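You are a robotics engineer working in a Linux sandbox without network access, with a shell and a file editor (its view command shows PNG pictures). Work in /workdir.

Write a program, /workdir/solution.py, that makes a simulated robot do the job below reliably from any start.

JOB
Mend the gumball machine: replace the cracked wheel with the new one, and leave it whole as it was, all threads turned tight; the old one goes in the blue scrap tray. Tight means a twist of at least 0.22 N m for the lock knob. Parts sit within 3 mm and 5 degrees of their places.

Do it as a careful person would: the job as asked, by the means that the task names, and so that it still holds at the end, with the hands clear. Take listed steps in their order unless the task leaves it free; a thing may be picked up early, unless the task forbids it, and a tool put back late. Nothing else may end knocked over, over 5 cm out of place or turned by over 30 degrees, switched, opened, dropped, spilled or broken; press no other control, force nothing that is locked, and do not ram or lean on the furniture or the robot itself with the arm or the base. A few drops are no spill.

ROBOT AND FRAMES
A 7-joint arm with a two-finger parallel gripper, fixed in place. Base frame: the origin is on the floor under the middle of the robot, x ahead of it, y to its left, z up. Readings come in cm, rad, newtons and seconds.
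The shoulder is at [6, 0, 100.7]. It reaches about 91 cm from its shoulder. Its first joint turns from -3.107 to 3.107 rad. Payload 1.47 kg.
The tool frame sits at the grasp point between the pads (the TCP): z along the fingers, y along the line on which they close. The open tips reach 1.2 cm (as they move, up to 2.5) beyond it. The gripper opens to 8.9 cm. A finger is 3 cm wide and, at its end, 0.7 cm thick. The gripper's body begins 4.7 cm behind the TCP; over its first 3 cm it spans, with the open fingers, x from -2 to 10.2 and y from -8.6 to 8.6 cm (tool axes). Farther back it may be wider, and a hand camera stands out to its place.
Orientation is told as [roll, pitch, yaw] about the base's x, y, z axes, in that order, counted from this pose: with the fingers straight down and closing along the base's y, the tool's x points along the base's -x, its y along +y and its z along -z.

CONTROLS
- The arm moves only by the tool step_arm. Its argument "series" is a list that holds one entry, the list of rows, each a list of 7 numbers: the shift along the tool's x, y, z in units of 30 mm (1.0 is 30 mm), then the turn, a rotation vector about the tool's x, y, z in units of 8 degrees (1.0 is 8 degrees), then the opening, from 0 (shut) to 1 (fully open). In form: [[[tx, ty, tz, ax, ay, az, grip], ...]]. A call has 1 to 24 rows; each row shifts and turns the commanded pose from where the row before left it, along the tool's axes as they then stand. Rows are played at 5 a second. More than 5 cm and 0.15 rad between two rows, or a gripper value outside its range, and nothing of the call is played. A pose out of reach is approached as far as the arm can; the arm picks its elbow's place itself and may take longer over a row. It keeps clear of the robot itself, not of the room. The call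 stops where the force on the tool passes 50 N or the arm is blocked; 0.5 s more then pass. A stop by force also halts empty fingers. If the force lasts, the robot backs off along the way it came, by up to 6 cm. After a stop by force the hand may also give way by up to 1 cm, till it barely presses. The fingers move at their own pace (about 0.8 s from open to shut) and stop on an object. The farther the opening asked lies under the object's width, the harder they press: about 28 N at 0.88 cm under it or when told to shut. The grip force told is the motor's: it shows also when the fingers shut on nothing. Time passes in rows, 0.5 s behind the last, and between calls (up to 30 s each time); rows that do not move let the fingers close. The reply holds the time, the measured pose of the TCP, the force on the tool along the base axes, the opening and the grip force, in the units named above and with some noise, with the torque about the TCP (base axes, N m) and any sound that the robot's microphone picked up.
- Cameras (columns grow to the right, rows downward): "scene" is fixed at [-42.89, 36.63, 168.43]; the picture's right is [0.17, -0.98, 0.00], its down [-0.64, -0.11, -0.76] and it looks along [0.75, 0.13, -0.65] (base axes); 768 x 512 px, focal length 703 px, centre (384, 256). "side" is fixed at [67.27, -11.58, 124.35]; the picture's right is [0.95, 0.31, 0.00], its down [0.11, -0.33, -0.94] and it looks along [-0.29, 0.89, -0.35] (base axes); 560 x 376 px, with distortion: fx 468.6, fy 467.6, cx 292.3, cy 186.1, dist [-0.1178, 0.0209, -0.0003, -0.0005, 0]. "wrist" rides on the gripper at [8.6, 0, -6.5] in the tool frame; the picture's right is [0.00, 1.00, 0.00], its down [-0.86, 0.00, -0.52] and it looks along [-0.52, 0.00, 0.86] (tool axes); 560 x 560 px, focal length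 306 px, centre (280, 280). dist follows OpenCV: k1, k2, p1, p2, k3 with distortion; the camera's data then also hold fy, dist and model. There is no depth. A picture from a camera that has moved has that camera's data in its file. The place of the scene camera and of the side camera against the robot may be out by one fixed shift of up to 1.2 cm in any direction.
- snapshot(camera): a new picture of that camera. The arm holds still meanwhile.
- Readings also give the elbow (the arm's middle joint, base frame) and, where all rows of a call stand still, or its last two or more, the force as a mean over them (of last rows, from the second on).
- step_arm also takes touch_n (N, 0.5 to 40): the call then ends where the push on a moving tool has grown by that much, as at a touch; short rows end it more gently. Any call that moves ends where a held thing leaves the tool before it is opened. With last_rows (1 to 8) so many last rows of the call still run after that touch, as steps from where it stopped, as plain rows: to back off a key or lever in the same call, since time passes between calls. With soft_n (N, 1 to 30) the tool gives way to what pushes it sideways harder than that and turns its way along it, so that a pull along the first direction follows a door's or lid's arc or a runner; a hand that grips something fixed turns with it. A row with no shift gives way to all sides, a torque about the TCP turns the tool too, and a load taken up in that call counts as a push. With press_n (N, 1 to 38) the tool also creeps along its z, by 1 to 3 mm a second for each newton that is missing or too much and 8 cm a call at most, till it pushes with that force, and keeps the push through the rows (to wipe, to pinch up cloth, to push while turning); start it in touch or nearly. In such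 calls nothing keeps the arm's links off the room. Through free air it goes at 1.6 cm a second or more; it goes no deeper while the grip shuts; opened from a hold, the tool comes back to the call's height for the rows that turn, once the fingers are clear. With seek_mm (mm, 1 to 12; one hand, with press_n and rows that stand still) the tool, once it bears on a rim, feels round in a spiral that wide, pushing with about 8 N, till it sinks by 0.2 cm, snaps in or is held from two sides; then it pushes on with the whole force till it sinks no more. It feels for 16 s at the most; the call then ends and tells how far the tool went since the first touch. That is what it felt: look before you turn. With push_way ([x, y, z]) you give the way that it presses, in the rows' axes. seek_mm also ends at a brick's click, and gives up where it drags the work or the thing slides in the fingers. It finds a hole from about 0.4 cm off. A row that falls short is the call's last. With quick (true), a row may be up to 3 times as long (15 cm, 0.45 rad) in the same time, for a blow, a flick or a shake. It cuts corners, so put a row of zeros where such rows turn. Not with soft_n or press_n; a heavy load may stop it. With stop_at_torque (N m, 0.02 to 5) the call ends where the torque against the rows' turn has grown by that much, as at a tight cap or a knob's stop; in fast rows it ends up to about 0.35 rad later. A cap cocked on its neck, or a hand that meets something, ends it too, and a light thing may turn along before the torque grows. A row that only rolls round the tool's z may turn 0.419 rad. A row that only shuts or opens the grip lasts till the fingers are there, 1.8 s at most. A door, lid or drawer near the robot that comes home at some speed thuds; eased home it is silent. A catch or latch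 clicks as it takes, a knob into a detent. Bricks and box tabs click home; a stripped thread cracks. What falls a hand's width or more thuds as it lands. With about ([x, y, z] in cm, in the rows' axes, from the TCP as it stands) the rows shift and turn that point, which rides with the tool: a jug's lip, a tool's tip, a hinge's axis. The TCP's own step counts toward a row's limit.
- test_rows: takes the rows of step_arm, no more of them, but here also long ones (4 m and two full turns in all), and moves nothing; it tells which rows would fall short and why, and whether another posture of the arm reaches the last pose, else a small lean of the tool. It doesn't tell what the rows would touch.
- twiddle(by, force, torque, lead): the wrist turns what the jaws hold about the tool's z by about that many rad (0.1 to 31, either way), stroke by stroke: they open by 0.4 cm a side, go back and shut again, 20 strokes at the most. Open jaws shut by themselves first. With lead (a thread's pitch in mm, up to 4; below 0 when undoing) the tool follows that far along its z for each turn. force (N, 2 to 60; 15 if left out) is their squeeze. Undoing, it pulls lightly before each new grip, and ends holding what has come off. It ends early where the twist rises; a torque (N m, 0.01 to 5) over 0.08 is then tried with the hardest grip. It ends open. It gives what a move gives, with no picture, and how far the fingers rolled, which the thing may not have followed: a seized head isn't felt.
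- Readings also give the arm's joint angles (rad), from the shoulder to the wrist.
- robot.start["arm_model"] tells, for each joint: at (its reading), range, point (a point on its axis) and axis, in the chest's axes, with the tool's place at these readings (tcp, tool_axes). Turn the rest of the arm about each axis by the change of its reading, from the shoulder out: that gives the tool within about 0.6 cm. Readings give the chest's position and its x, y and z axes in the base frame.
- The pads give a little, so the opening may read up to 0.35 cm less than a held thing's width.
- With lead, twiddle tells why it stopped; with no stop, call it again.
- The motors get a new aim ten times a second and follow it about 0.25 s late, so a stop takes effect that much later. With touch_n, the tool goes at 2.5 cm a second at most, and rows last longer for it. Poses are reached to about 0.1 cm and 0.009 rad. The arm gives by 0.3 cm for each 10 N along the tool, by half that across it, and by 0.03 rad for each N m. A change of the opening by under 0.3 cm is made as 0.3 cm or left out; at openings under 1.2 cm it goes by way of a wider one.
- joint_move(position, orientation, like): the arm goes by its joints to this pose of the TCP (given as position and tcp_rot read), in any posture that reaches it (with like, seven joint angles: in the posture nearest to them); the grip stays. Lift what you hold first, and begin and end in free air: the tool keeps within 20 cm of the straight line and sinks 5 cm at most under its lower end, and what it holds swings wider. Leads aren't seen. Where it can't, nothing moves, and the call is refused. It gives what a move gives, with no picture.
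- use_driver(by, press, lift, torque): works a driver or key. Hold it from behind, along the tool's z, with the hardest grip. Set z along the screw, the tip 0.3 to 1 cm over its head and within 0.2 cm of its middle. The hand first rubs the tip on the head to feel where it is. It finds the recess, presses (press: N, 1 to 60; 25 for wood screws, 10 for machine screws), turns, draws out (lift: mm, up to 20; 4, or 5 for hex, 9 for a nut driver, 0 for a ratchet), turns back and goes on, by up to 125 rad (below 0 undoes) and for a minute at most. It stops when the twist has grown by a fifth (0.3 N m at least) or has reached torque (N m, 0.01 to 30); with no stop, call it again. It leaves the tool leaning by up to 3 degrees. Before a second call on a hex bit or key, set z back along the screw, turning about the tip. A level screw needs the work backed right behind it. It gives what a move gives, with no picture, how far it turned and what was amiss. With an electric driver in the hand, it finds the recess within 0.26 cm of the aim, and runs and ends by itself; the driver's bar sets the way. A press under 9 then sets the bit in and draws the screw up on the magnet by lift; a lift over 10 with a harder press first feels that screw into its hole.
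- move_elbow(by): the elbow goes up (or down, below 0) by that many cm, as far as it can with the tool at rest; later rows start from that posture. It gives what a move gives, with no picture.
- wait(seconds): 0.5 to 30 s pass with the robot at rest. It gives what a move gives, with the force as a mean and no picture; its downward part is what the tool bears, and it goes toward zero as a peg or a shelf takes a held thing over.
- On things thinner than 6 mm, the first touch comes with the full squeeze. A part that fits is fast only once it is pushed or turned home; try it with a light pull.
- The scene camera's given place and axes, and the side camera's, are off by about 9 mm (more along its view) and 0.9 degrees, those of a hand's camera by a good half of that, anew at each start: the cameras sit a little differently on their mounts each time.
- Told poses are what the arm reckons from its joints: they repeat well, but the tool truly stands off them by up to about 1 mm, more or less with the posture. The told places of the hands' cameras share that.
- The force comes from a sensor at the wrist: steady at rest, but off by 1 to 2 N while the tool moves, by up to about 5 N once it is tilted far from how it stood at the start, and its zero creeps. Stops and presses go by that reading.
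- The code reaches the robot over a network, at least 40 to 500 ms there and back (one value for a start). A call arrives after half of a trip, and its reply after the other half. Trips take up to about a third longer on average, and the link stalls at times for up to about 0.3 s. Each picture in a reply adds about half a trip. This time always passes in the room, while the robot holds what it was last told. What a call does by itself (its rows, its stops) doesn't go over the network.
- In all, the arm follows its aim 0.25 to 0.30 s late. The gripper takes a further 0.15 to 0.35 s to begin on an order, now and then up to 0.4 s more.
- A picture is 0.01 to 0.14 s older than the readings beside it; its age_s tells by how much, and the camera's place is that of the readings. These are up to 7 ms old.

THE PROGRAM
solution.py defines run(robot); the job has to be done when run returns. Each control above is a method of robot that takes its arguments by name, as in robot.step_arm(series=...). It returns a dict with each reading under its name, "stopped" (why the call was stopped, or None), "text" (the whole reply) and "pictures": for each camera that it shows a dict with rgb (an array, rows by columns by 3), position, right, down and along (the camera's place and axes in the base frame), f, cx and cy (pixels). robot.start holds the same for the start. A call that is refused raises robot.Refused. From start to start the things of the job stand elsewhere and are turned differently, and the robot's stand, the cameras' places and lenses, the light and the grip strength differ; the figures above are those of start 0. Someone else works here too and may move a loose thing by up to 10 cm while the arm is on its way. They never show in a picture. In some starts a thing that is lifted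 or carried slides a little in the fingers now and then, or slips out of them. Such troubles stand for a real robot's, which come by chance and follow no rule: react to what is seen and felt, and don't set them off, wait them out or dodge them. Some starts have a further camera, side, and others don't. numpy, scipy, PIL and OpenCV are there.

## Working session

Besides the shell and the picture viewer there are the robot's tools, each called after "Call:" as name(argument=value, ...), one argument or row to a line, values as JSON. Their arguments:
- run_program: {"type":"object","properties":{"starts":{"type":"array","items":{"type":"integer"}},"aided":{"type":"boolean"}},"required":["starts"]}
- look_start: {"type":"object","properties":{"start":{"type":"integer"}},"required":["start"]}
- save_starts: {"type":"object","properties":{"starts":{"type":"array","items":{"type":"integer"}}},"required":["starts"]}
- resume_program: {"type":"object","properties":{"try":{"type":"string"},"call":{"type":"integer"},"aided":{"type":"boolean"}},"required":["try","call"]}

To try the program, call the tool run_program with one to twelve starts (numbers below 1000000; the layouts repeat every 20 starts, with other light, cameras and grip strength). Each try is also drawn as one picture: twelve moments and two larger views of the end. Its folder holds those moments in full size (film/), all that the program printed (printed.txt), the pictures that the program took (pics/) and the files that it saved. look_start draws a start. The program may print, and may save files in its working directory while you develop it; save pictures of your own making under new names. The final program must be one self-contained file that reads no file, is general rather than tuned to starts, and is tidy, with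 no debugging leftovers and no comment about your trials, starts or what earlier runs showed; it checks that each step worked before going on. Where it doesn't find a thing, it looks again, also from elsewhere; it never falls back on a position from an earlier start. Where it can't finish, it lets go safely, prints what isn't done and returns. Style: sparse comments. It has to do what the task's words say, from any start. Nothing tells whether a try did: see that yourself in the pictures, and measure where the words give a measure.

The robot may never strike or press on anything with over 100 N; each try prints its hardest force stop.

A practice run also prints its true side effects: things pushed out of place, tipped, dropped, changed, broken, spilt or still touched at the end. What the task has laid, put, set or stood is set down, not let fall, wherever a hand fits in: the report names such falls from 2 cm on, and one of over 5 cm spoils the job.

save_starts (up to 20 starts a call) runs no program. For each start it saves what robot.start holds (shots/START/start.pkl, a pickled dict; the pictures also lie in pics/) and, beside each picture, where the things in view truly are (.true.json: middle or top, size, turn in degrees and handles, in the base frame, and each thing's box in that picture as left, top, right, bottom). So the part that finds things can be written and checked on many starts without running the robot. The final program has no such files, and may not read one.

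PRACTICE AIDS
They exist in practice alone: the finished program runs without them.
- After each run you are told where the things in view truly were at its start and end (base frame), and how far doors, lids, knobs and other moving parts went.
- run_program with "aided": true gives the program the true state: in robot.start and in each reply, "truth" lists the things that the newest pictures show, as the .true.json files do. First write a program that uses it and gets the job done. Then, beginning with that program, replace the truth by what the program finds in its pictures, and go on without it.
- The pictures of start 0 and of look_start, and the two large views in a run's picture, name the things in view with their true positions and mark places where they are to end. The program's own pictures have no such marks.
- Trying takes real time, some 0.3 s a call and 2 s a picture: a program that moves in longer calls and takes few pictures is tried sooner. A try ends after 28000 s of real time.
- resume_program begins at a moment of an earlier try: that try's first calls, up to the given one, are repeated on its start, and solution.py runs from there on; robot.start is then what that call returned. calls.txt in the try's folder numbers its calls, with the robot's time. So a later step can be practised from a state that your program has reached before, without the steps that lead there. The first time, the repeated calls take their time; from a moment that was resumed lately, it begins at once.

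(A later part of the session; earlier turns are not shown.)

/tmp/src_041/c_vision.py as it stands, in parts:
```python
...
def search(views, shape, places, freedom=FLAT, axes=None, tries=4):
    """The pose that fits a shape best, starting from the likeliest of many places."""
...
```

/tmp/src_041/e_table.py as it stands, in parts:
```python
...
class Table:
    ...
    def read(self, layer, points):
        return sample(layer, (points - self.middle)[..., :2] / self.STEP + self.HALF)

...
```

```bash
cd /workdir; cat src/f_job.py
```

```text
# ---------------------------------------------------------------- the job

HOPELESS = -25
CRUISE = 12.0
NEARBY = 13.0
TRAY_FLOOR = 0.4
# How early a part may bear, try by try: if it does so again and again, it has slid in the fingers.
EARLY = (0.6, 1.3, 1.3, 1.6)
# The knob's thread: its lead per rad, its length and the turn that starts it in rad, its twist in N m.
LEAD, THREAD, FIRST_TURN, TIGHT = 0.1 / (2 * np.pi), 12 * np.pi, 2.0, 0.22
# The wrist's angles at the ends of a stroke and at rest.
STROKE, WRIST_AT_REST = 2.3, -1.6
YAW_STEP = np.radians(5)
OTHER_TILTS = (0.55, 0.3, 0.0, -0.4, -0.7, -0.95)
# Views of the machine: distance, elevation, swing and tilt.
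SURVEY = [(38, 1.05, 0.4, 0.1), (32, 1.1, 1.9, 0.0), (25, 0.6, 1.75, 0.6), (25, 0.5, 0.5, 0.66), (24, 1.15, 0.9, 0.05)]


class Slipped(Trouble):
    """The part has left the fingers."""


class Stuck(Trouble):
    """The arm has fallen short of a pose."""


class Awkward(Trouble):
    """A part lies so that the hand cannot take it as usual."""


class Job:
    def __init__(self, robot):
        self.robot, self.arm = robot, Arm(robot)
        self.parts = list_parts()
        self.knob, self.lid, self.globe, self.baffle, self.old, self.new = self.parts
        self.machine = self.tray = self.table = None
        self.held = self.hold = self.held_width = None

    # What stands where.

    def on_machine(self, height):
        return self.machine.place + height * UP

    def machine_shape(self):
        shape = BODY
        for part in (self.lid, self.knob):
            if part.seated:
                shape = shape.plus(part.shape, part.seat)
        return shape

    def columns(self, skip=(), snug=False):
        """The known things as upright columns (x, y, top, r); snug ones leave out the coin slot and any margin."""
        def steps(foot, shape):
            return [(*(foot + top * UP), outer - 0.3) for outer, _, _, top in shape.solids]

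        columns = steps(self.machine.place, BODY) if snug else [(*self.on_machine(RIM), 7.5)]
        columns.append((*self.on_machine(ROD_TOP), 0.3))
        if self.tray and self.tray not in skip:
            corners = self.tray.carry(5.0 * radial(np.pi / 4 * np.arange(1, 8, 2)) + 2.2 * UP)
            columns += [(*corner, 3.0) for corner in corners] + [(*self.tray.carry(2.2 * UP), 6.0)]
        for part in self.parts:
            if part is not self.held and part not in skip and (part.seated or part.pose):
                foot = self.on_machine(part.seat) if part.seated else part.pose.place
                whole = [(*(foot + part.height * UP), part.radius - 0.3 * snug)]
                columns += steps(foot, part.shape) if snug and part.shape.solids else whole
        return np.array(columns)

    def note_machine(self, view):
        """Measure the machine anew in a picture; tells whether it was there."""
        for radius in (1.0, 13.0):
            pose = search_near(view, self.machine_shape(), self.machine.place, radius)
            if pose.score > SEEN:
                self.machine = pose
                return True
        return False

    def in_tray(self, places):
        return (np.abs(self.tray.inverse().carry(places)[..., :2]) < 5).all(-1)

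    def floor_at(self, places):
        return self.machine.place[2] + TRAY_FLOOR * self.in_tray(places)

    def places_for(self, view, part, middle, radius):
        """Where a part could stand within a radius of a place."""
        places = lattice(middle, radius, max(0.15, view.step_at(middle)))
        for *other, size in self.columns([part, self.tray]):
            places = places[apart(places, other) > size + part.radius - 2.5]
        places[:, 2] = self.floor_at(places)
        return places[apart(places, SHOULDER) < 84]

    def note_part(self, view, part, radius=NEARBY):
        """Measure a loose part anew, with less proof asked where it was before; tells whether it was there."""
        was = part.pose

        def proof(pose):
            return pose.score - part.seen * (0.7 if apart(pose.place, was.place) < 0.4 else 1)

        places = self.places_for(view, part, was.place, radius)
        pose = max((search([view], part.shape, places[apart(places, was.place) <= near], axes=turn(was.yaw * UP))
                    for near in (0.2, 1.5, radius)), key=proof)
        if proof(pose) > 0:
            part.pose = pose
        return proof(pose) > 0

    def study(self, part):
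        """Measure a loose part from several sides, however it lies; tells whether it was there."""
        middle = part.pose.carry(part.height / 2 * UP)
        views = [self.view_from(looking_at(middle, 10 + 2.5 * part.radius, 0.95, swing, 0.1))
                 for swing in (0.4, 1.2, 2.0)]
        places = lattice(np.r_[middle[:2], self.floor_at(middle)], 1.5, views[0].step_at(middle))
        poses = [search(views, part.shape, places, axes=turn(part.pose.yaw * UP))]
        if part is self.knob:
            flipped = fit(views, KNOB, poses[0] @ ON_HEAD, UPRIGHT)
            if rate(views, BOSS, flipped) > SEEN:
                poses = [flipped]
            poses += [search(views, KNOB, places + rest.place, FREE / 3, rest.axes, 2) for rest in ON_SIDE]
        part.pose = best_of(poses)
        if part.pose.score < 1.5 * part.seen:
            leaning = best_of(search(views, part.shape, places + part.radius * np.sin(lean) * UP, FREE,
                                     turn(lean * radial(heading)), 1)
                              for lean in (0.15, 0.35, 0.6, 0.85) for heading in np.radians(range(0, 360, 45)))
            if leaning.score > part.pose.score + 0.07:
                part.pose = leaning
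        return part.pose.score > part.seen

    def note_tray(self, view):
        tray = find_tray(view, self.machine.place[2], self.tray.place, 22)
        self.tray = tray or self.tray
        return tray is not None

    def note_hold(self, view):
        """Measure how the held part sits: between the pads it can slide, mostly downward, and pitch."""
        part, hand = self.held, self.arm.pose
        was = hand @ self.hold
        x, y, z = hand.axes.T
        lever = was.place - hand.carry((0.6, 0, 2.0))
        freedom = np.array([[*(0.15 * x), 0, 0, 0], [*(0.2 * z), 0, 0, 0], [*(0.08 * y), 0, 0, 0],
                            [*np.cross(0.02 * y, lever), *(0.02 * y)], [0, 0, 0, *(0.01 * np.cross(y, UP))],
                            [0, 0, 0, *(0.05 * was.axes[:, 2])]])

        def worth(pose):
            slide = pose.carry(part.height * UP) - was.carry(part.height * UP)
            return (pose.score - 0.12 * abs(slide[2]) - 0.3 * length(slide[:2])
                    - 0.5 * length(pose.axes[:, 2] - was.axes[:, 2]))

        poses = [fit([view], part.shape, was, freedom)]
        if poses[0].score < 0.6:
            slides = lattice(np.zeros(3), 0.4, 0.08) @ (x, z, y)
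            for pitch in (0, -3, 3, -6, 6, -10, 10, -15, 15):
                start = was.moved(pitch * freedom[3])
                poses += [search([view], part.shape, start.place + slides - drop * UP, freedom, start.axes, 1)
                          for drop in (0.3, 0.9)]
        best = max(poses, key=worth)
        if best.score > 0.6 * part.seen:
            self.hold = hand.inverse() @ best

    def hunt(self, name, near, notice):
        """Look down on the table from one place after another, till a thing is noticed."""
        ring = self.machine.place + 17 * radial(bearing(self.machine.place - SHOULDER) + np.radians([90, 150, 230, 40]))
        for point, swing in [(near, 0.5), (near, 1.6), *zip(ring, (0.5, 1.0, 0.5, 1.4))]:
            if notice(self.view_from(looking_at(np.r_[point[:2], self.machine.place[2]], 38, 1.05, swing, 0.1))):
                return
        if not notice(self.arm.look_from_afar()):
            raise Trouble(f"the {name} is not to be seen")

    def hunt_part(self, part):
        """Search for a loose part, in the open first; a likely place counts once a closer look bears it out."""
        lost, ruled_out = part.pose, []

        def notice(view):
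            places = self.places_for(view, part, lost.place, 40)
            areas = [(apart(places, lost.place) < 4, 0.6), (apart(places, lost.place) < NEARBY, 0.9)]
            if self.table:
                margins = self.table.margins_round(places, 2.0)
                in_sight = self.table.in_sight(view, places, self.columns([part]), part.radius)
                areas.insert(1, (in_sight & (margins.min(-1) > 0), 0.6))
                areas.append((margins.max(-1) > 0, 1.0))
            else:
                areas.append((apart(places, self.machine.place) < 35, 1.0))
            for area, share in areas:
                for place in ruled_out:
                    area &= apart(places, place) > 1.5
                guess = search([view], part.shape, places[area])
                if guess.score > share * part.seen:
                    part.pose = guess
                    if self.study(part):
                        return True
                    part.pose = lost
                    ruled_out.append(guess.place)
            return False

        self.hunt(part.name, lost.place, notice)

    def locate(self, part):
        if not self.study(part):
            self.hunt_part(part)

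    # Choosing poses and ways.

    def merit(self, part, places, yaw, columns, lift, lean=np.eye(3)):
        """How well the hand can take or leave a part at places; below HOPELESS it cannot."""
        grip, balls = Pose(np.zeros(3), lean) @ part.grip(np.zeros(3), yaw), hand_balls(part.opening)
        points = places[..., None, :] + grip.carry(balls[:, :3])
        room = gap(points, balls[:, 3], columns)
        low, high = (stretch(places + grip.place + rise * UP, grip.axes) for rise in (0, lift))
        swing, (least, best, most) = swing_at(places, yaw), part.swings
        hopeless = ((room < 0.3) | (np.maximum(low, high) > FULL_REACH) | (low < LEAST_REACH)
                    | (swing < least - 0.04) | (swing > most + 0.04)
                    | (points[..., 2] - balls[:, 3] < self.machine.place[2] - 0.2).any(-1))
        return (np.minimum(room, 2.5) + 0.3 * self.table.leeway(points, balls[:, 3])
                - 0.3 * np.maximum(high - EASY_REACH + 2, 0) - 0.15 * np.maximum(LEAST_REACH + 6 - low, 0)
                - 3 * sum(abs(wrap(yaw - blocked, np.pi)) < 0.5 for blocked in part.blocked_yaws)
                - 0.4 * np.abs(swing - best) + 2 * HOPELESS * hopeless)

    def yaws_at(self, part, place, phase=None):
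        """The yaws for the hand at a place on the table or, with None, on the machine, and their merits."""
        if place is None:
            place, lift = self.on_machine(part.seat), ROD_TOP + 1 - part.seat
            columns = self.columns([other for other in self.parts if other.seated or other is part])[2:]
        else:
            lift, columns = 3.0, self.columns([part, self.tray] if self.in_tray(place) else [part])
        yaws = bearing(place - SHOULDER) - np.arange(part.swings[0], part.swings[2] + 0.01, YAW_STEP)
        if phase is not None:
            yaws += wrap(phase - yaws[0], YAW_STEP)
        return yaws, np.array([self.merit(part, place, yaw, columns, lift) for yaw in yaws])

    def askew(self, part, yaw):
        """The cost of leaving a part turned otherwise than it was."""
        weight = 0 if part is self.knob else 40 if part.shape.holes else 1
        return weight * np.minimum(np.abs(wrap(yaw - part.home_yaw, part.period)), 0.3)

    def best_yaw(self, part, yaws, merits):
        if merits.max() < HOPELESS:
            raise Awkward(f"there is no room for the hand at the {part.name}")
        return yaws[merits.argmax()]

    def find_spot(self, wanted, tried):
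        """A spot for a part that leaves room for the work in between, and for the parts that come after it."""
        jobs, parts = [(self.globe, None), (self.old, None)], [wanted]
        if self.old.seated and not wanted.fallen:
            jobs += [(self.old, self.tray.place), (self.new, self.new.pose.place)]
            parts = [part for part in (self.globe, self.baffle, self.lid, self.knob) if part.seated or part is wanted]
        work, columns = [], self.columns([wanted])
        for part, place in jobs:
            yaws, merits = self.yaws_at(part, place)
            foot = self.on_machine(part.seat) if place is None else place
            work.append((part, part.grip(foot, yaws[merits.argmax()])))
        for part in parts:
            usual, spots = replace(part), self.table.spots(part.radius + 0.8)
            spots = spots[gap(spots[:, None], part.radius, columns) > 1.0]
            if not len(spots):
                continue
            margins = self.table.read(self.table.margins, spots)
            worth = (0.6 * np.minimum(gap(spots[:, None], part.radius, columns), 6 if wanted.fallen else 3)
                     + 0.6 * np.minimum(margins - part.radius, 4) + 0.8 * np.minimum(margins, 5.5)
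                     - 0.04 * apart(spots, self.machine.place) - 0.1 * np.maximum(apart(spots, SHOULDER) - 62, 0))
            for spot in tried:
                worth -= 3 * (apart(spots, spot) < 1.5) + 2 * (apart(spots, spot) < part.radius + 2)
            for other, hand in work:
                balls = hand_balls(other.opening)
                room = [gap(hand.carry(balls[:, :3]), balls[:, 3], np.r_[spot + part.height * UP, part.radius][None])
                        for spot in spots]
                worth += 1.5 * np.minimum(np.array(room) - 2.5, 0)
            yaws = np.radians(np.arange(-90, 90, 10))
            merits = np.array([worth + self.merit(usual, spots, yaw, columns, 5.0) for yaw in yaws])
            k, j = np.unravel_index(merits.argmax(), merits.shape)
            if merits[k, j] > HOPELESS:
                if part is wanted:
                    return spots[j]
                columns = np.vstack([columns, np.r_[spots[j] + part.height * UP, part.radius]])
                work.append((part, usual.grip(spots[j], yaws[k])))
        raise Trouble(f"there is no room to lay the {wanted.name} aside")

    def room_at(self, hand, columns):
        balls = hand_balls(max(self.arm.width, self.arm.opening))
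        room = gap(hand.carry(balls[:, :3]), balls[:, 3], columns)
        if self.held:
            pose = hand @ self.hold
            under = pose.place - self.held.radius * np.sin(pose.lean) * UP
            room = min(room, gap(under[None], 0, columns + (0, 0, 0, self.held.radius)))
        return float(room)

    def move(self, goal, step=4.0):
        if not self.arm.line(goal, min(step, 2.5) if self.held else step):
            self.arm.rest()
            self.check_grip()
            raise Stuck(f"the arm did not get where it should ({self.arm.stopped or 'out of reach'})")

    def travel(self, goal):
        """Go up, across and down, no higher than it takes to clear the things on the table."""
        start, columns = self.arm.aim, self.columns()
        swings = [swing_at(end.place, hand_yaw(end)) for end in (start, goal)]
< truncated lines 293-526 >
...within_reach(self.carrying(place + 4.5 * UP, yaw)))
        if not self.held.fallen:
            self.note_hold(arm.look())
        self.check_grip()
        goal = self.carrying(place, yaw)
        arm.line(goal.shifted(2.6 * UP), 1.0)
        for allowed in (0.2, 0.4, early):
            arm.line(goal.shifted(-1.0 * UP), 0.25, touch_n=2.5)
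            self.check_grip()
            if arm.pose.place[2] < goal.place[2] + allowed:
                self.release()
                return True
        self.move(goal.shifted(4.5 * UP), 1.0)
        return False

    def lay_aside(self, part):
        tried = []
        for early in EARLY:
            tried.append(self.find_spot(part, tried))
            yaws, merits = self.yaws_at(part, tried[-1])
            if merits.max() > HOPELESS and self.set_down(tried[-1], yaws[merits.argmax()], early):
                if not self.note_part(self.arm.look(), part):
                    self.hunt_part(part)
                return
        raise Trouble(f"the {part.name} could not be laid aside")

    def plan_rescue(self, part):
        """The best grip on a part that lies awkwardly, its width, and the tilt to leave the part with."""
        skip = [part, self.tray] if self.in_tray(part.pose.place) else [part]
        snug, roomy, choices = self.columns(skip, True), self.columns(skip), []
        for part.tilt in OTHER_TILTS:
            for frame, yaw, width, after, worth in part.holds(self.floor_at(part.pose.place)):
                must, may = (self.merit(part, frame.place, yaw, columns, 3.0, frame.axes) for columns in (snug, roomy))
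                choices.append((must + 0.05 * may + worth, frame @ part.grip(np.zeros(3), yaw), width, after))
        merit, *plan = max(choices, key=lambda choice: choice[0])
        if merit < HOPELESS:
            raise Trouble(f"the hand cannot get at the {part.name}")
        return plan

    def rescue(self, part):
        """Move a part to where it can be taken as usual, and turn it toward upright on the way."""
        arm = self.arm
        grip, width, part.tilt = self.plan_rescue(part)
        back, arm.opening = unit(UP - 2 * grip.axes[:, 2]), part.opening
        self.travel(self.raised(grip.shifted(4.5 * back), back))
        if not (arm.line(grip, 0.5, touch_n=5) and self.grasp(part, width)):
            part.blocked_yaws += (hand_yaw(grip),)
        elif part.fallen:
            self.hold = part.grip(np.zeros(3), 0.0).inverse()
        self.move(self.raised(arm.aim.shifted(3.5 * back), back), 1.0)
        if self.held:
            self.lay_aside(part)

    def scrap(self, part):
        for early in EARLY:
            yaw, was = self.best_yaw(part, *self.yaws_at(part, self.tray.place)), self.tray.place
            view = self.view_from(self.carrying(was + CRUISE * UP - 7 * radial(yaw), yaw))
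            if not self.note_tray(view):
                self.hunt("blue tray", was, self.note_tray)
            elif apart(was, self.tray.place) < 2 and self.set_down(self.tray.place + TRAY_FLOOR * UP, yaw, early):
                if not self.note_part(self.arm.look(), part):
                    self.hunt_part(part)
                if self.in_tray(part.pose.place):
                    return
                self.take(part)
        raise Trouble(f"the {part.name} could not be laid in the tray")

    def thread(self, part, yaw):
        """Get the held part's bore over the end of the rod."""
        arm = self.arm
        mouth = ROD_TOP - (0.5 if part is self.lid else 0)
        depth = 0.3 if part is self.knob else 0.7
        for attempt in range(5):
            self.travel(within_reach(self.carrying(self.on_machine(ROD_TOP + 1.0), yaw)))
            view = arm.look()
            self.check_grip()
            self.note_hold(view)
            self.move(self.carrying(self.on_machine(mouth + 0.3), yaw), 0.5)
            end = arm.aim.place[2] - 0.3 - depth
            if not arm.to_height(end, 0.05, touch_n=1.5) and attempt:
                arm.feel_for_hole()
            self.check_grip()
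            if arm.pose.place[2] < end + 0.5 * depth:
                return
            self.move(arm.aim.shifted(1.0 * UP), 0.5)
            if attempt:
                self.view_machine(part, yaw)
        raise Trouble(f"the {part.name} does not go on the rod")

    def put_on(self, part):
        arm = self.arm
        phase = part.home_yaw - Pose(np.zeros(3), hand_axes(0.0, part.tilt) @ self.hold.axes).yaw
        yaws, merits = self.yaws_at(part, None, phase)
        yaw = self.best_yaw(part, yaws, merits - self.askew(part, part.home_yaw + yaws - phase))
        self.note_hold(self.view_machine(part, yaw))
        self.check_grip()
        if part is self.globe:
            self.travel(within_reach(self.carrying(self.on_machine(ROD_TOP + 1.0), yaw)))
            self.move(self.carrying(self.on_machine(ROD_TOP - 4), yaw))
            self.move(self.carrying(self.on_machine(RIM + 2), yaw))
            self.note_hold(arm.look())
            self.move(self.carrying(self.on_machine(RIM + 0.9), yaw), 0.5)
        else:
            self.thread(part, yaw)
        part.seated = True
        self.seat(part)

    def seat(self, part):
        """Lower the held part along the rod till it bears, and let go."""
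        arm = self.arm
        home = self.on_machine(part.seat)[2] - (arm.pose.axes @ self.hold.place)[2]
        if arm.pose.place[2] < home + 1 or self.slide(home + 0.9):
            arm.to_height(home - 0.6, 0.1, touch_n=3)
        if arm.pose.place[2] > home + 0.15:
            arm.feel_for_hole()
        self.check_grip()
        self.release()

    def align(self, part):
        """Turn a part on its seat, till its holes stand as they stood."""
        arm = self.arm
        self.grip(part)
        # From this low the body hides a wheel's holes.
        seen = self.see_seated(arm.look(), part) if part is self.baffle else part.pose
        error = wrap(part.home_yaw - (seen if seen.score > part.seen else part.pose).yaw, part.period)
        rod = Pose(part.pose.place)
        turned = rod.moved(np.r_[0.2 * UP, np.clip(error, -0.4, 0.4) * UP])
        arm.line(turned @ rod.inverse() @ arm.aim, 0.2, 0.05, touch_n=8)
        self.seat(part)

    # The lock knob.

    def grip_knob(self, wrist, left, hold):
        """Grip the knob anew at a wrist angle, with so many rad of thread left; tells the unloaded readings."""
        arm, knob = self.arm, self.knob
        self.loose_knob(wrist)
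        knob.pose = Pose(self.on_machine(knob.seat + LEAD * np.clip(left, 0, THREAD)))
        self.move(Pose(knob.pose.place + hold * UP, hand_axes(hand_yaw(arm.pose), 0.0)), 0.5)
        free, slack = arm.force, arm.twist
        if not self.grasp(knob):
            raise Trouble("the lock knob could not be gripped")
        self.give_way(free)
        return free, slack

    def loose_knob(self, wrist):
        self.held = None
        self.arm.jaws(self.knob.opening)
        self.arm.wind(wrist)

    def give_way(self, free):
        """The rod stands where it pushes the hand to."""
        for _ in range(6):
            push = (self.arm.force - free) * (1, 1, 0)
            if length(push) < 1.8:
                break
            shift = 0.012 * push * min(1, 6 / length(push))
            self.machine.place = self.machine.place + shift
            self.arm.line(self.arm.aim.shifted(shift))

    def unscrew(self, knob):
        arm, left = self.arm, 0.0
        self.reach_for(knob)
        for _ in range(14):
            free, _ = self.grip_knob(STROKE, left, knob.hold)
            low = arm.pose.place[2]
            left -= arm.roll(-2 * STROKE, press_n=3, push_way=[0, 0, -1])
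            risen = arm.pose.place[2] - low
            if risen > 1.5 or risen > 0.2 and arm.to_height(low + 1.6, 0.2, touch_n=4):
                knob.seated = False
                arm.wind(WRIST_AT_REST)
                return self.check_grip()
            self.give_way(free)
        raise Trouble("the lock knob does not come off")

    def start_thread(self, knob):
        """Turn the knob onto the rod till it withstands a pull."""
        arm = self.arm
        yaw = self.best_yaw(knob, *self.yaws_at(knob, None))
        for _ in range(4):
            self.note_hold(self.view_machine(knob, yaw))
            self.thread(knob, yaw)
            arm.screw(FIRST_TURN, self.hold.place)
            caught = not arm.to_height(arm.aim.place[2] + 2.0, 0.1, touch_n=6)
            self.check_grip()
            if caught:
                knob.seated = True
                return
            arm.wind(WRIST_AT_REST)
        raise Trouble("the lock knob does not catch its thread")

    def screw_on(self, knob):
        self.start_thread(knob)
        arm, left = self.arm, THREAD - FIRST_TURN
        for _ in range(14):
            free, _ = self.grip_knob(-STROKE, left, knob.hold)
            left -= arm.roll(2 * STROKE, press_n=3, stop_at_torque=0.15)
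            if left < (3 if arm.stopped else -3):
                return
            self.give_way(free)
        raise Trouble("the lock knob does not run down its thread")

    def twist_knob(self, wrist, hold, angle, limit=5.0):
        """Turn the seated knob on in short steps; tells whether the twist has reached a limit."""
        arm = self.arm
        free, slack = self.grip_knob(wrist, 0.0, hold)
        for _ in range(round(angle / 0.12)):
            arm.roll(0.12, 0.045, stop_at_torque=float(np.clip(limit - arm.twist + slack, 0.05, 5.0)))
            if arm.stopped:
                return True
            self.give_way(free)
        return False

    def tighten(self):
        """Turn on with the knob deep between the pads, till it withstands a test with the fingertips."""
        knob, deep = self.knob, 1.9
        self.twist_knob(WRIST_AT_REST - 0.6, deep, 0.6)
        for test in (1.35, 1.25, 1.15):
            self.twist_knob(WRIST_AT_REST, deep, 0.6)
            tight = self.twist_knob(WRIST_AT_REST + 0.6, knob.hold, 0.85, test * TIGHT)
            if tight:
                break
        self.loose_knob(WRIST_AT_REST)
        self.withdraw(knob)
        if not tight:
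            raise Trouble("the lock knob does not get tight")

    # The whole job.

    def see_on_machine(self, part, slack=0.35):
        """The pose of a part that sits in its place on the machine, or None."""
        view = self.view_machine(part, self.best_yaw(part, *self.yaws_at(part, None)))
        seen = self.see_seated(view, part)
        in_place = length(seen.place - self.on_machine(part.seat)) < slack
        return seen if in_place and seen.score > 0.8 * part.seen else None

    def recover(self, part):
        """Find a part that has slipped: on the rod, or where it fell."""
        off_rod, rise = apart(part.pose.place, self.machine.place), part.pose.place[2] - self.on_machine(ROD_TOP)[2]
        part.seated = off_rod < 1.5 and rise < -0.3
        self.arm.jaws(part.opening)
        self.withdraw(part)
        part.tilt = part.usual_tilt
        if not part.seated and off_rod < 6:
            part.seated = self.see_on_machine(part, 0.9) is not None
        if not part.seated:
            self.hunt_part(part)

    def fetch(self, part):
        """Get a part into the hand, upright and held as usual."""
        for _ in range(7):
            part.tilt = part.usual_tilt
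            if part.seated:
                return self.unscrew(part) if part is self.knob else self.take(part)
            with suppress(Awkward):
                return self.take(part)
            if part.pose.lean < 0.05:
                self.locate(part)
            self.rescue(part)
            self.locate(part)
        raise Trouble(f"the {part.name} could not be picked up")

    def shift(self, part, leave):
        """Fetch a part and leave it somewhere, with a few more tries if that goes wrong."""
        for tries_left in reversed(range(5)):
            try:
                self.fetch(part)
                return leave(part)
            except Trouble as trouble:
                if tries_left < (1 if isinstance(trouble, Slipped) else 3):
                    raise
                print(f"Once more, as {trouble}.")
                self.recover(part) if isinstance(trouble, Slipped) else self.let_go()

    def refit(self, part):
        """Put a part on, and set it right till it is seen to sit well."""
        self.shift(part, self.put_on)
        for attempt in range(6):
            seen = self.see_on_machine(part)
            if seen is None:
                self.shift(part, self.put_on)
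            elif part.shape.holes and abs(wrap(seen.yaw - part.home_yaw, part.period)) > np.radians(2.5 + attempt):
                try:
                    self.align(part)
                except Slipped:
                    self.recover(part)
            else:
                return
        raise Trouble(f"the {part.name} does not sit as it should")

    def swap_wheels(self):
        self.shift(self.old, self.scrap)
        self.new.home_yaw = self.old.home_yaw

    def inspect(self):
        if not self.note_machine(self.view_from(looking_at(self.on_machine(9), *SURVEY[0]))):
            self.hunt("machine", self.machine.place, self.note_machine)

    def steps(self):
        return [("find the machine, the tray and the new wheel", self.survey),
                *[(f"take the {part.name} off", partial(self.shift, part, self.lay_aside)) for part in self.parts[:4]],
                ("lay the cracked wheel in the tray", self.swap_wheels),
                *[(f"fit the {part.name}", partial(self.refit, part))
                  for part in (self.new, self.baffle, self.globe, self.lid)],
                ("screw the lock knob on", partial(self.shift, self.knob, self.screw_on)),
                ("tighten the lock knob", self.tighten),
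                ("look the machine over", self.inspect)]

    def let_go(self):
        """Put down whatever is held, and take the hand clear."""
        arm, part = self.arm, self.held
        with suppress(Trouble, self.robot.Refused):
            if part and not part.seated and apart(arm.pose.carry(self.hold.place), self.machine.place) < 1.5:
                self.slide(arm.pose.place[2] + 2.0)
            if part and not part.seated:
                self.lay_aside(part)
        with suppress(Trouble, self.robot.Refused):
            if self.held:
                arm.to_height(self.machine.place[2], 0.5, touch_n=4)
                self.release()
            elif self.machine and self.room_at(arm.pose, self.columns()) < 3:
                arm.to_height(self.on_machine(ROD_TOP + 6)[2], 0.5, touch_n=8)


def run(robot):
    job = Job(robot)
    steps = job.steps()
    for done, (_, step) in enumerate(steps):
        try:
            step()
        except (Trouble, robot.Refused) as trouble:
            job.let_go()
            print(f"Stopped: {trouble}. Not done: {'; '.join(name for name, _ in steps[done:])}.")
            return
    print("The machine is mended.")
```

```bash
cd /workdir; sed -n 285,530p src/f_job.py
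```

```text
            self.arm.rest()
            self.check_grip()
            raise Stuck(f"the arm did not get where it should ({self.arm.stopped or 'out of reach'})")

    def travel(self, goal):
        """Go up, across and down, no higher than it takes to clear the things on the table."""
        start, columns = self.arm.aim, self.columns()
        swings = [swing_at(end.place, hand_yaw(end)) for end in (start, goal)]
        if abs(swings[0] - swings[1]) > 2.5:
            middle = (start.place + goal.place) / 2 + 6 * UP
            self.travel(self.raised(Pose(middle, hand_axes(bearing(middle - SHOULDER) - np.mean(swings), 0.0))))
            start = self.arm.aim
        need = min(2.5, self.room_at(start, columns) - 0.1, self.room_at(goal, columns) - 0.1)
        for height in min(start.place[2], goal.place[2]) + np.arange(0, 30, 1.0):
            a, b = (end if end.place[2] >= height - 0.01 else within_reach(end.shifted((height - end.place[2]) * UP))
                    for end in (start, goal))
            way = np.r_[b.place - a.place, turn_vector(b.axes @ a.axes.T)]
            if all(self.room_at(a.moved(t * way), columns) >= need for t in np.linspace(0, 1, 40)):
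                break
        for pose in ([a] if a is not start else []) + [b] + ([goal] if b is not goal else []):
            self.move(pose)

    def raised(self, hand, way=UP):
        """A pose, within reach and above whatever is in its way."""
        while self.room_at(within_reach(hand), self.columns()) < 0.9:
            hand = hand.shifted(0.5 * way)
        return within_reach(hand)

    def straighten_arm(self):
        """Rise well clear, and bring the elbow back over the arm."""
        with suppress(Stuck, self.robot.Refused):
            high = self.arm.aim.place * (1, 1, 0) + self.on_machine(ROD_TOP + 13)[2] * UP
            self.travel(within_reach(Pose(high, hand_axes(bearing(high - SHOULDER) - 1.2, 0.0))))
            self.arm.by_joints(self.arm.aim)

    def view_from(self, hand):
        if abs(self.arm.joints[2]) > 1.1 and not self.held:
            self.straighten_arm()
        with suppress(Stuck):
            self.travel(self.raised(hand))
        return self.arm.look()

    def carrying(self, place, yaw):
        """The hand's pose that has the held part upright at a place."""
        axes = hand_axes(yaw, self.held.tilt)
        axes = righting(axes @ self.hold.axes[:, 2]) @ axes
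        return Pose(place - axes @ self.hold.place, axes)

    def view_machine(self, part, yaw):
        """Look at the machine from just above its top, with the hand turned as for a part."""
        for attempt in range(6):
            if attempt in (2, 4):
                self.hunt("machine", self.machine.place, self.note_machine)
            place = self.on_machine(ROD_TOP + 1.2) - (9 * part.tilt + 6 * (attempt % 2)) * radial(yaw)
            if self.held:
                view = self.view_from(self.carrying(place, yaw))
            else:
                view = self.view_from(Pose(place + 5.5 * UP, hand_axes(yaw, part.tilt)))
            if self.note_machine(view):
                return view
        raise Trouble("the machine could not be measured")

    # Finding everything.

    def sight_machine(self):
        """A first place for the machine, with the hand's camera above it."""
        arm, shape = self.arm, self.machine_shape()
        afar = View(self.robot.start["pictures"]["scene"])
        for sweep in (0.8, 0.3, 1.3, -0.2):
            guess = find_machine(afar, shape, [USUAL_TABLE], 0.35)
            point = guess.place if guess.score > 0.3 else SHOULDER * (1, 1, 0) + 55 * radial(sweep) + USUAL_TABLE * UP
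            hand = within_reach(looking_at(point + 9 * UP, *SURVEY[0]))
            try:
                arm.by_joints(hand)
            except self.robot.Refused:
                self.move(hand)
            view = arm.look()
            self.machine = find_machine(view, shape, USUAL_TABLE + np.arange(-3, 3.1, 0.3), 0.22)
            if self.machine.score > SEEN:
                return afar, view
            afar = arm.look_from_afar()
        raise Trouble("the machine is not to be seen")

    def survey(self):
        shape = self.machine_shape()
        afar, first = self.sight_machine()
        views, sightings, extra = [], [], []
        for k, spec in enumerate(SURVEY):
            view = self.view_from(looking_at(self.on_machine(9), *spec)) if k else first
            pose = fit([view], shape, search_near(view, shape, self.machine.place, 2.0, 1.6), FREE)
            extra.append(view)
            if pose.score > 0.8 * SEEN:
                views.append(view)
                sightings.append(pose)
        if len(views) < 4:
            raise Trouble("the machine could not be measured")
        self.machine = calibrate(views, sightings, shape, self.arm.mount)
        self.machine.axes = np.eye(3)

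        def notice_tray(view):
            self.tray = find_tray(view, self.machine.place[2], self.machine.place, 50)
            return self.tray is not None

        if not notice_tray(afar):
            self.hunt("blue tray", self.machine.place, notice_tray)
        between = (self.machine.place + 2 * self.tray.place) / 3
        behind = self.machine.place + 12 * unit(self.machine.place - between)
        extra.append(self.view_from(looking_at(behind + 6 * radial(bearing(behind - SHOULDER)), 38, 1.05, 0.4, 0.1)))
        extra.append(self.view_from(looking_at(between, 42, 1.05, 0.4, 0.1)))
        self.note_tray(extra[-1])
        self.new.pose = Pose(between)
        if not self.note_part(extra[-1], self.new, 30):
            self.hunt_part(self.new)
        self.table = Table(self.machine.place)
        for view in extra:
            view.aim(self.arm.mount)
            self.table.add(view, self.columns())
        self.table.finish(self.columns())

    # Taking and leaving parts.

    def check_grip(self):
        if self.held and self.arm.width < self.held_width - 0.6:
            part, self.held = self.held, None
            part.pose = self.arm.pose @ self.hold
            raise Slipped(f"the {part.name} slipped out of the fingers")

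    def hover_at_machine(self, part):
        """Measure a seated part and stand over it; tells the yaw to take it with."""
        yaw = self.best_yaw(part, *self.yaws_at(part, None))
        view, first = self.view_machine(part, yaw), part.pose is None
        part.pose = Pose(self.on_machine(part.seat), np.eye(3) if first else turn(part.pose.yaw * UP))
        if part.shape.holes:
            part.pose.axes = self.see_seated(view, part).axes
        if first:
            part.home_yaw = part.pose.yaw
        if part is not self.knob:
            self.travel(within_reach(part.grip(self.on_machine(ROD_TOP + 5 - part.hold), yaw)))
        return yaw

    def hover_at_table(self, part):
        """Measure a loose part and stand over it; tells the yaw to take it with, or None if it has moved."""
        yaws, merits = self.yaws_at(part, part.pose.place)
        if part is not self.old and part.tilt == part.usual_tilt:
            ends, end_merits = self.yaws_at(part, None)
            merits += (end_merits - self.askew(part, part.pose.yaw + ends - yaws[:, None])).max(1)
        yaw, was = self.best_yaw(part, yaws, merits), part.pose.place
        view = self.view_from(part.grip(was + max(CRUISE - part.hold + 3, 4) * UP - 6 * part.tilt * radial(yaw), yaw))
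        if not self.note_part(view, part):
            self.hunt_part(part)
        elif apart(was, part.pose.place) < 1.5:
            self.travel(within_reach(part.grip(part.pose.place + 4.5 * UP, yaw)))
            if self.note_part(self.arm.look(), part) and apart(was, part.pose.place) < 1.5:
                return yaw
        return None

    def reach_for(self, part):
        """Bring the open fingers round a part's hub."""
        arm = self.arm
        arm.opening = part.opening
        for _ in range(6):
            if not part.seated and (part.pose.lean > 0.05 or part.pose.place[2] > self.floor_at(part.pose.place) + 0.3):
                raise Awkward(f"the {part.name} does not stand on the table")
            yaw = self.hover_at_machine(part) if part.seated else self.hover_at_table(part)
            if yaw is None:
                continue
            was, grip = part.pose.place, part.grip(part.pose.place, yaw)
            above = grip.shifted(min(2.0, FULL_REACH - stretch(grip.place, grip.axes) + 1) * UP)
            if arm.line(above, 0.5, touch_n=8) and arm.line(grip, 0.5, touch_n=5):
                if part.seated or not self.note_part(arm.look(), part) or apart(was, part.pose.place) < 0.15:
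                    return
                if apart(was, part.pose.place) < 0.8 and arm.line(part.grip(part.pose.place, yaw), 0.3, touch_n=5):
                    return
            else:
                part.blocked_yaws += (yaw,)
            self.withdraw(part)
        raise Trouble(f"the fingers did not get round the {part.name}")

    def see_seated(self, view, part):
        """The pose of a part on the machine, as the picture has it."""
        shape = Shape(part.shape.profiles, part.shape.rims, part.shape.solids
                      + [(a, b, low - part.seat, high - part.seat) for a, b, low, high in BODY.solids[-1:]],
                      part.shape.holes)
        return search([view], shape, lattice(self.on_machine(part.seat), 0.15, 0.1, 0.6), UPRIGHT)

    def withdraw(self, part):
        """Rise straight off a part, with the fingers open."""
        clear = self.on_machine(ROD_TOP + 5.2)[2] if part.seated else self.arm.aim.place[2] + 4.5
        self.move(self.arm.aim.shifted(1.0 * UP), 1.0)
        self.move(within_reach(self.arm.aim.shifted((clear - self.arm.aim.place[2]) * UP)), 2.5)

    def grasp(self, part, width=None):
        self.arm.jaws(0.0)
        if abs(self.arm.width - (width or part.hub)) > 0.3:
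            self.arm.jaws(part.opening)
            return False
        hold = self.arm.pose.inverse() @ part.pose
        self.held, self.hold, self.held_width = part, Pose(hold.place * (1, 0, 1), hold.axes), self.arm.width
        part.blocked_yaws = ()
        return True

    def slide(self, z):
        """Go straight up or down to a height, and give way where the rod pushes sideways."""
        arm = self.arm
        free = arm.force
        for _ in range(6):
            if arm.to_height(z, 0.5, touch_n=5) or abs(arm.pose.place[2] - z) < 0.25:
                return True
            self.check_grip()
            arm.rest()
            push = arm.force - free
            arm.line(arm.pose.shifted(np.clip(0.02 * push, -0.15, 0.15)), 0.2)
        return False

    def grip(self, part):
        for _ in range(3):
            self.reach_for(part)
            if self.grasp(part):
                return
            self.withdraw(part)
        raise Trouble(f"the {part.name} could not be gripped")

    def take(self, part):
        self.grip(part)
        if part.seated:
            if not self.slide(self.arm.aim.place[2] + ROD_TOP + 1.2 - part.seat):
                raise Trouble(f"the {part.name} sticks on the rod")
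            part.seated = False
        else:
            self.move(self.arm.aim.shifted(3 * UP), 1.0)
        self.check_grip()

    def release(self):
        part, self.held = self.held, None
        part.pose = self.arm.pose @ self.hold
        self.arm.jaws(part.opening)
        self.withdraw(part)

    def set_down(self, place, yaw, early):
        """Stand the held part at a place, unless it bears too early."""
        arm = self.arm
        self.travel(within_reach(self.carrying(place + 4.5 * UP, yaw)))
        if not self.held.fallen:
            self.note_hold(arm.look())
        self.check_grip()
        goal = self.carrying(place, yaw)
```

```bash
cd /workdir; cat dev/tail.py; cat dev/t3.py; cat dev/build.sh; cat dev/data.py; cat dev/ev.py dev/dr.py
```

```text
# ---- development logging
import pickle as _pk, functools as _ft, time as _time
np.set_printoptions(precision=2, suppress=True, linewidth=200)
class _D: n=0; truth={}; t=0; depth=0; job=None; first={}
def _tp(name):
    t=_D.truth.get(name)
    if not t: return None
    c=np.array(t.get('centre',t.get('top')),float)
    if 'foot_top_z' in t: c[2]=t['foot_top_z'][0]
    if name=='machine body': y=np.radians(t['yaw']); c[:2]+=0.5*np.array([-np.sin(y),np.cos(y)])
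    return c
_N={'lid':'globe lid','globe':'clear globe'}
def _err(name,pose):
    name=_N.get(name,name); c=_tp(name)
    if pose is None: return 'None'
    s='%s sc %.2f yaw %.0f lean %.1f'%(pose.place,pose.score,np.degrees(pose.yaw),np.degrees(pose.lean))
    return s if c is None else s+' ERR %s (true yaw %s tilt %s)'%(pose.place-c,_D.truth[name].get('yaw'),_D.truth[name].get('tilt'))
def _p(*a):
    with open('log.txt','a') as f: print('%4.0f'%_D.t,' '*_D.depth,*a,file=f)
def _tr(r):
    if r.get('truth'): _D.truth.update({t['name']:t for t in r['truth']})
_note=Arm.note
def note(s,r):
    _note(s,r); _D.t=r['time']; _tr(r); s.twist=r['moment'][2]
    snd=[l for l in r['text'].split('\n') if 'sound' in l.lower() or 'heard' in l.lower()]
    _D.g=max(getattr(_D,'g',0),r['gripper_force'])
    if r['stopped'] or snd or np.abs(s.force).max()>4.5: _p('  >',r['position'],'F',r['contact_force'],'w',r['width'],(r['stopped'] or '')[:150],*snd)
Arm.note=note
def look(s):
    s.rest(); r=s.robot.snapshot(camera='wrist'); _tr(r)
    ok,jpg=cv2.imencode('.png',np.asarray(r['pictures']['wrist']['rgb']))
    j=_D.job
    _pk.dump(dict(pictures={'wrist':{**r['pictures']['wrist'],'rgb':None}},png=jpg,pose=(s.pose.place,s.pose.axes),w=s.width,mount=s.mount.copy(),truth=r.get('truth'),
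        held=j.held and (j.held.name,j.hold.place,j.hold.axes),machine=j.machine and j.machine.place),open('s%03d.pkl'%_D.n,'wb')); _p('  look s%d'%_D.n,s.pose.place,'j',np.round(s.joints,1)); _D.n+=1
    return View(r['pictures']['wrist'],s.mount,s.pose,s.width)
Arm.look=look
def _wrap(cls,name,before=None,after=None):
    f=getattr(cls,name,None)
    if f is None: return
    def g(s,*a,**k):
        if cls is Job: _D.job=s
        if before: _p(name,before(s,*a))
        _D.depth+=1
        try: r=f(s,*a,**k)
        finally: _D.depth-=1
        if after: _p(name,'->',after(s,r,*a))
        return r
    setattr(cls,name,g)
for _n in ('take','lay_aside','scrap','put_on','unscrew','thread','recover','screw_on','align','rescue'): _wrap(Job,_n,lambda s,p,*a:p.name)
_wrap(Job,'hunt',lambda s,n,*a:n)
_wrap(Job,'tighten',lambda s:'')
_wrap(Job,'straighten_arm',lambda s:s.arm.joints,lambda s,r:s.arm.joints)
_wrap(Job,'let_go',lambda s:'')
_wrap(Job,'study',lambda s,p:_err(p.name,p.pose),lambda s,r,p:'%s %s %s mid %s'%(r,p.name,_err(p.name,p.pose),p.pose.carry(p.height/2*UP)))
_wrap(Job,'survey',None,lambda s,r:'%s mount %s'%(_err('machine body',s.machine),np.r_[s.arm.mount[:3],s.arm.mount[3:]*100]))
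_wrap(Job,'note_machine',None,lambda s,r,v:'%s %s'%(r,_err('machine body',s.machine)))
_wrap(Job,'note_part',None,lambda s,r,v,p,*a:'%s %s %s'%(r,p.name,_err(p.name,p.pose)))
_wrap(Job,'note_tray',None,lambda s,r,v:'%s %s'%(r,_err('blue scrap tray',s.tray)))
def _hold(s,r,v):
    p=s.arm.pose@s.hold; p.score=rate([v],s.held.shape,p); return 'hold %s %s'%(s.hold.place,_err(s.held.name,p))
_wrap(Job,'note_hold',None,_hold)
_wrap(Job,'see_seated',None,lambda s,r,v,p:'%s %s'%(p.name,_err(p.name,r)))
_wrap(Job,'grasp',None,lambda s,r,*a:'%s w %s F %s hold %s g %s'%(r,s.arm.width,s.arm.force,s.hold and s.hold.place,_D.g))
_wrap(Job,"find_spot",None,lambda s,r,*a:r)
_wrap(Job,'release',lambda s:'%s F %s'%(_err(s.held.name,s.arm.pose@s.hold),s.arm.force))
_wrap(Arm,'feel_for_hole',lambda s:s.pose.place,lambda s,r:s.pose.place)

_roll=Arm.roll
def roll(s,a,*w,**k):
    r=_roll(s,a,*w,**k)
    kn=_D.truth.get('lock knob',{}); m=_D.truth.get('machine body',{})
    if s.opening==0: _p('  roll %.2f T %.2f'%(r,s.twist),'z',s.pose.place[2],'F',s.force,'k',kn.get('yaw'),kn.get('foot_top_z',[0])[0],'m',m.get('yaw'),m.get('tilt') or '')
    return r
Arm.roll=roll
_fin=Table.finish
def finish(s,c):
    _fin(s,c); _pk.dump((s.middle,s.bare,s.margins,s.walls,c),open('table.pkl','wb'))
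Table.finish=finish
_wrap(Job,'plan_rescue',None,lambda s,r,p:'%s yaw %.0f z %s w %s after %s'%(r[0].place,np.degrees(hand_yaw(r[0])),r[0].axes[:,2],r[1],r[2]))

# drop bench: the real job, with the jaws opened at random moments of a carry
class _B: left=None; rng=None; n=0; P=0.4; only=None
_take=Job.take
def take(s,part):
    if _B.rng is None: _B.rng=np.random.default_rng(int(abs(s.machine.place[0])*1e5)%100000)
    seated=part.seated; _B.left=None
    _take(s,part)
    if _B.rng.random()<_B.P and getattr(part,'drops',0)<2: _B.left=_B.rng.uniform(1,22) if seated else _B.rng.uniform(2,42)
Job.take=take
_line=Arm.line
def line(s,goal,*a,**k):
    j=_D.job
    if j and j.held and _B.left is not None and s.opening==0:
        L=length(goal.place-s.aim.place)
        if L>_B.left and not j.held.seated:
            way=np.r_[goal.place-s.aim.place,turn_vector(goal.axes@s.aim.axes.T)]
            _line(s,s.aim.moved(way*_B.left/L),*a,**k); _B.left=None
            j.held.drops=getattr(j.held,'drops',0)+1
            p=(s.pose@j.hold).place-j.machine.place
            _p('DROP',j.held.name,'off rod %.1f h %.1f'%(length(p[:2]),p[2]))
            s.jaws(j.held.opening); s.jaws(0.0); s.stopped='dropped'; s.aim=s.pose
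            return False
        _B.left-=L
    return _line(s,goal,*a,**k)
Arm.line=line
_rel=Job.release
def release(s): _B.left=None; _rel(s)
Job.release=release
_steps=Job.steps
def steps(s):
    return _steps(s)[:-3]+[('start',partial(s.shift,s.knob,s.start_thread))]
Job.steps=steps
#!/bin/bash
# build.sh [extra dev files]: no argument = final form
cd /workdir; cat src/[a-z]_*.py "$@" > solution.py; python3 -m py_compile solution.py && wc -l solution.py
import sys,glob,pickle,importlib,time,numpy as np,cv2
exec(compile(''.join(open(f).read() for f in sorted(glob.glob('/workdir/src/[a-z]_*.py'))),'sol','exec'),globals())
np.set_printoptions(precision=2,suppress=True,linewidth=170)
def rdir(run):
    a,_,b=str(run).partition('_'); return glob.glob(f'/workdir/runs/{int(a):03d}_*'+(f'start{b}' if b else ''))[0]
def rec(run,n):
    r=pickle.load(open(f'{rdir(run)}/s{n:03d}.pkl','rb'))
    if 'png' in r: r['pictures']['wrist']['rgb']=cv2.imdecode(r['png'],1)
    return r
def view(run,n,mount=None):
    r=rec(run,n); c=r['pictures']['wrist']
    if mount is None: mount=r.get('mount')
    return View(c,mount,Pose(*r['pose']),r['w']),{t['name']:t for t in r.get('truth') or []}
def overlay(v,shape,pose,size=450,pad=12,color=(0,255,0)):
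    _,uv,n,_=edges_in(v,shape,pose)
    if len(uv)==0: return cv2.resize(v.rgb,(size,size))
    lo,hi=uv.min(0)-pad,uv.max(0)+pad; c=(lo+hi)/2; k=size/(hi-lo).max()
    M=np.array([[k,0,size/2-k*c[0]],[0,k,size/2-k*c[1]]]); im=cv2.warpAffine(v.rgb,M,(size,size),flags=cv2.INTER_CUBIC)
    for p in uv@M[:,:2].T+M[:,2]: cv2.circle(im,(int(p[0]*8),int(p[1]*8)),7,color,-1,cv2.LINE_AA,3)
    return im
def grid(ims,c,f='/tmp/a.png'):
    ims=list(ims)
    while len(ims)%c: ims.append(ims[0]*0)
    cv2.imwrite(f,np.vstack([np.hstack(ims[i:i+c]) for i in range(0,len(ims),c)])[...,::-1])
def label(im,t): cv2.putText(im,str(t),(3,16),0,.5,(0,0,0),3); cv2.putText(im,str(t),(3,16),0,.5,(255,255,0),1); return im
def tplace(t):
    c=np.array(t.get('centre',t.get('top')),float)
    if 'foot_top_z' in t: c[2]=t['foot_top_z'][0]
    if t['name']=='machine body': y=np.radians(t['yaw']); c[:2]+=0.5*np.array([-np.sin(y),np.cos(y)])
    return c
"""events in logs: moved things, slips, hunts, seeks"""
import sys,re,glob,numpy as np
for d in sorted(glob.glob(f'/workdir/runs/{int(sys.argv[1]):03d}_*'),key=lambda s:int(s.split('start')[1])):
    out=[]; last={}
    for l in open(d+'/log.txt'):
        t=l.split()[0]
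        m=re.search(r'(note_part -> True|release) ?(\D*?) ?\[([^\]]*)\]',l)
        if l.split()[1:2]==['take']: cur=' '.join(l.split()[2:])
        if m and m[1]!='release':
            p=np.array(m[3].split(),float)
            if m[2] in last and np.hypot(*(p-last[m[2]])[:2])>0.6: out.append('%s:%s moved %.1f'%(t,m[2],np.hypot(*(p-last[m[2]])[:2])))
            last[m[2]]=p
        for k in ('recover','hunt','feel_for_hole [','sits_well -> False','grasp -> False','align','let_go','sound','heard'):
            if k in l: out.append(t+':'+' '.join(l.split()[1:])[:34].split('[')[0].strip())
    g=re.findall(r' g ([\d.]+)',open(d+'/log.txt').read())
    print(d.split('start')[1],'g',g and g[-1],'|','; '.join(out)[:420])
"""drops in logs and what became of them"""
import sys,re,glob
for d in sorted(glob.glob(f'/workdir/runs/{int(sys.argv[1]):03d}_*'),key=lambda s:int(s.split('start')[1])):
    out=[]
    for l in open(d+'/log.txt'):
        w=l.split()
        if 'DROP' in l: out.append('\n   %s DROP %s:'%(w[0],' '.join(w[2:])))
        elif 'left the tool' in l: out.append('\n   %s slip:'%w[0])
        elif 'study ->' in l:
            m=re.search(r'-> (\w).* sc (\S+) yaw \S+ lean (\S+) ERR \[(.*?)\].*tilt (\S+)\)',l)
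            if m: out.append('%s%s/%.0f(%s)'%(m[1],m[2][1:],float(m[3]),m[5]))
        elif w[1:2] in (['rescue'],['let_go']): out.append(w[1])
        elif 'grasp -> False' in l: out.append('miss')
    print(d.split('start')[1],' '.join(out)[:900],'\n  ',open(d+'/printed.txt').read().strip().split('\n')[-1][:70])
```

```bash
cd /workdir; for d in runs/03[4-9]_* runs/04[0-3]_*; do [ -f $d/log.txt ] && python3 - "$d" <<'E'
import sys,re
d=sys.argv[1]; L=open(d+'/log.txt').read().split('\n'); cur=None; g=None; m=None
for i,l in enumerate(L):
    w=l.split()
    if len(w)>2 and w[1] in('take','unscrew','put_on','lay_aside','scrap','screw_on'): cur=' '.join(w[1:])
    if 'grasp -> True' in l: g=w[0]
    x=re.search(r'(survey|note_machine) -> (True )?\[([^\]]*)\]',l)
    if x: m=[float(a) for a in x[3].split()]
    if 'left the tool' in l:
        p=eval(re.search(r'> (\[.*?\])',l)[1])
        pr=open(d+'/printed.txt').read().strip().split('\n')[-1][:40]
        print(d[5:8],d.split('start')[1],cur,'t+%d'%(int(w[0])-int(g)),'off %.0f h %.0f'%(((p[0]-m[0])**2+(p[1]-m[1])**2)**.5,p[2]-74),'|',pr)
E
done
```

```text
035 24 take cracked wheel t+5 off 1 h 16 | The machine is mended.
035 29 take cracked wheel t+3 off 1 h 13 | Stopped: there is no room for the hand a
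036 27 take lock knob t+2 off 23 h 6 | Stopped: there is no room for the hand a
036 29 take cracked wheel t+4 off 1 h 14 | The machine is mended.
036 30 take globe t+2 off 0 h 23 | Stopped: there is no room for the hand a
036 34 take globe t+2 off 0 h 22 | Stopped: the fingers did not get round t
036 36 lay_aside globe t+12 off 16 h 16 | Stopped: the arm did not get where it sh
038 15 take lock knob t+1 off 20 h 6 | trouble the lock knob slipped out of the
038 3 unscrew lock knob t+10 off 12 h 23 | trouble the lock knob slipped out of the
040 15 take lock knob t+3 off 17 h 5 | trouble the lock knob slipped out of the
041 34 take lid t+1 off 0 h 23 | The machine is mended.
042 48 lay_aside lid t+5 off 17 h 25 | Stopped: the lid is not to be seen. Not 
042 49 put_on baffle plate t+3 off 25 h 13 | The machine is mended.
042 49 screw_on lock knob t+3 off 12 h 17 | The machine is mended.
042 49 lay_aside lock knob t+8 off 15 h 6 | The machine is mended.
042 57 screw_on lock knob t+3 off 12 h 23 | Stopped: there is no room for the hand a
042 57 screw_on lock knob t+3 off 13 h 16 | Stopped: there is no room for the hand a
043 66 lay_aside lock knob t+9 off 16 h 22 | Stopped: the lock knob is not to be seen
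043 72 take globe t+61 off 24 h 11 | TypeError: <lambda>() takes 3 positional
043 75 lay_aside lock knob t+13 off 14 h 15 | TypeError: <lambda>() takes 3 positional
```

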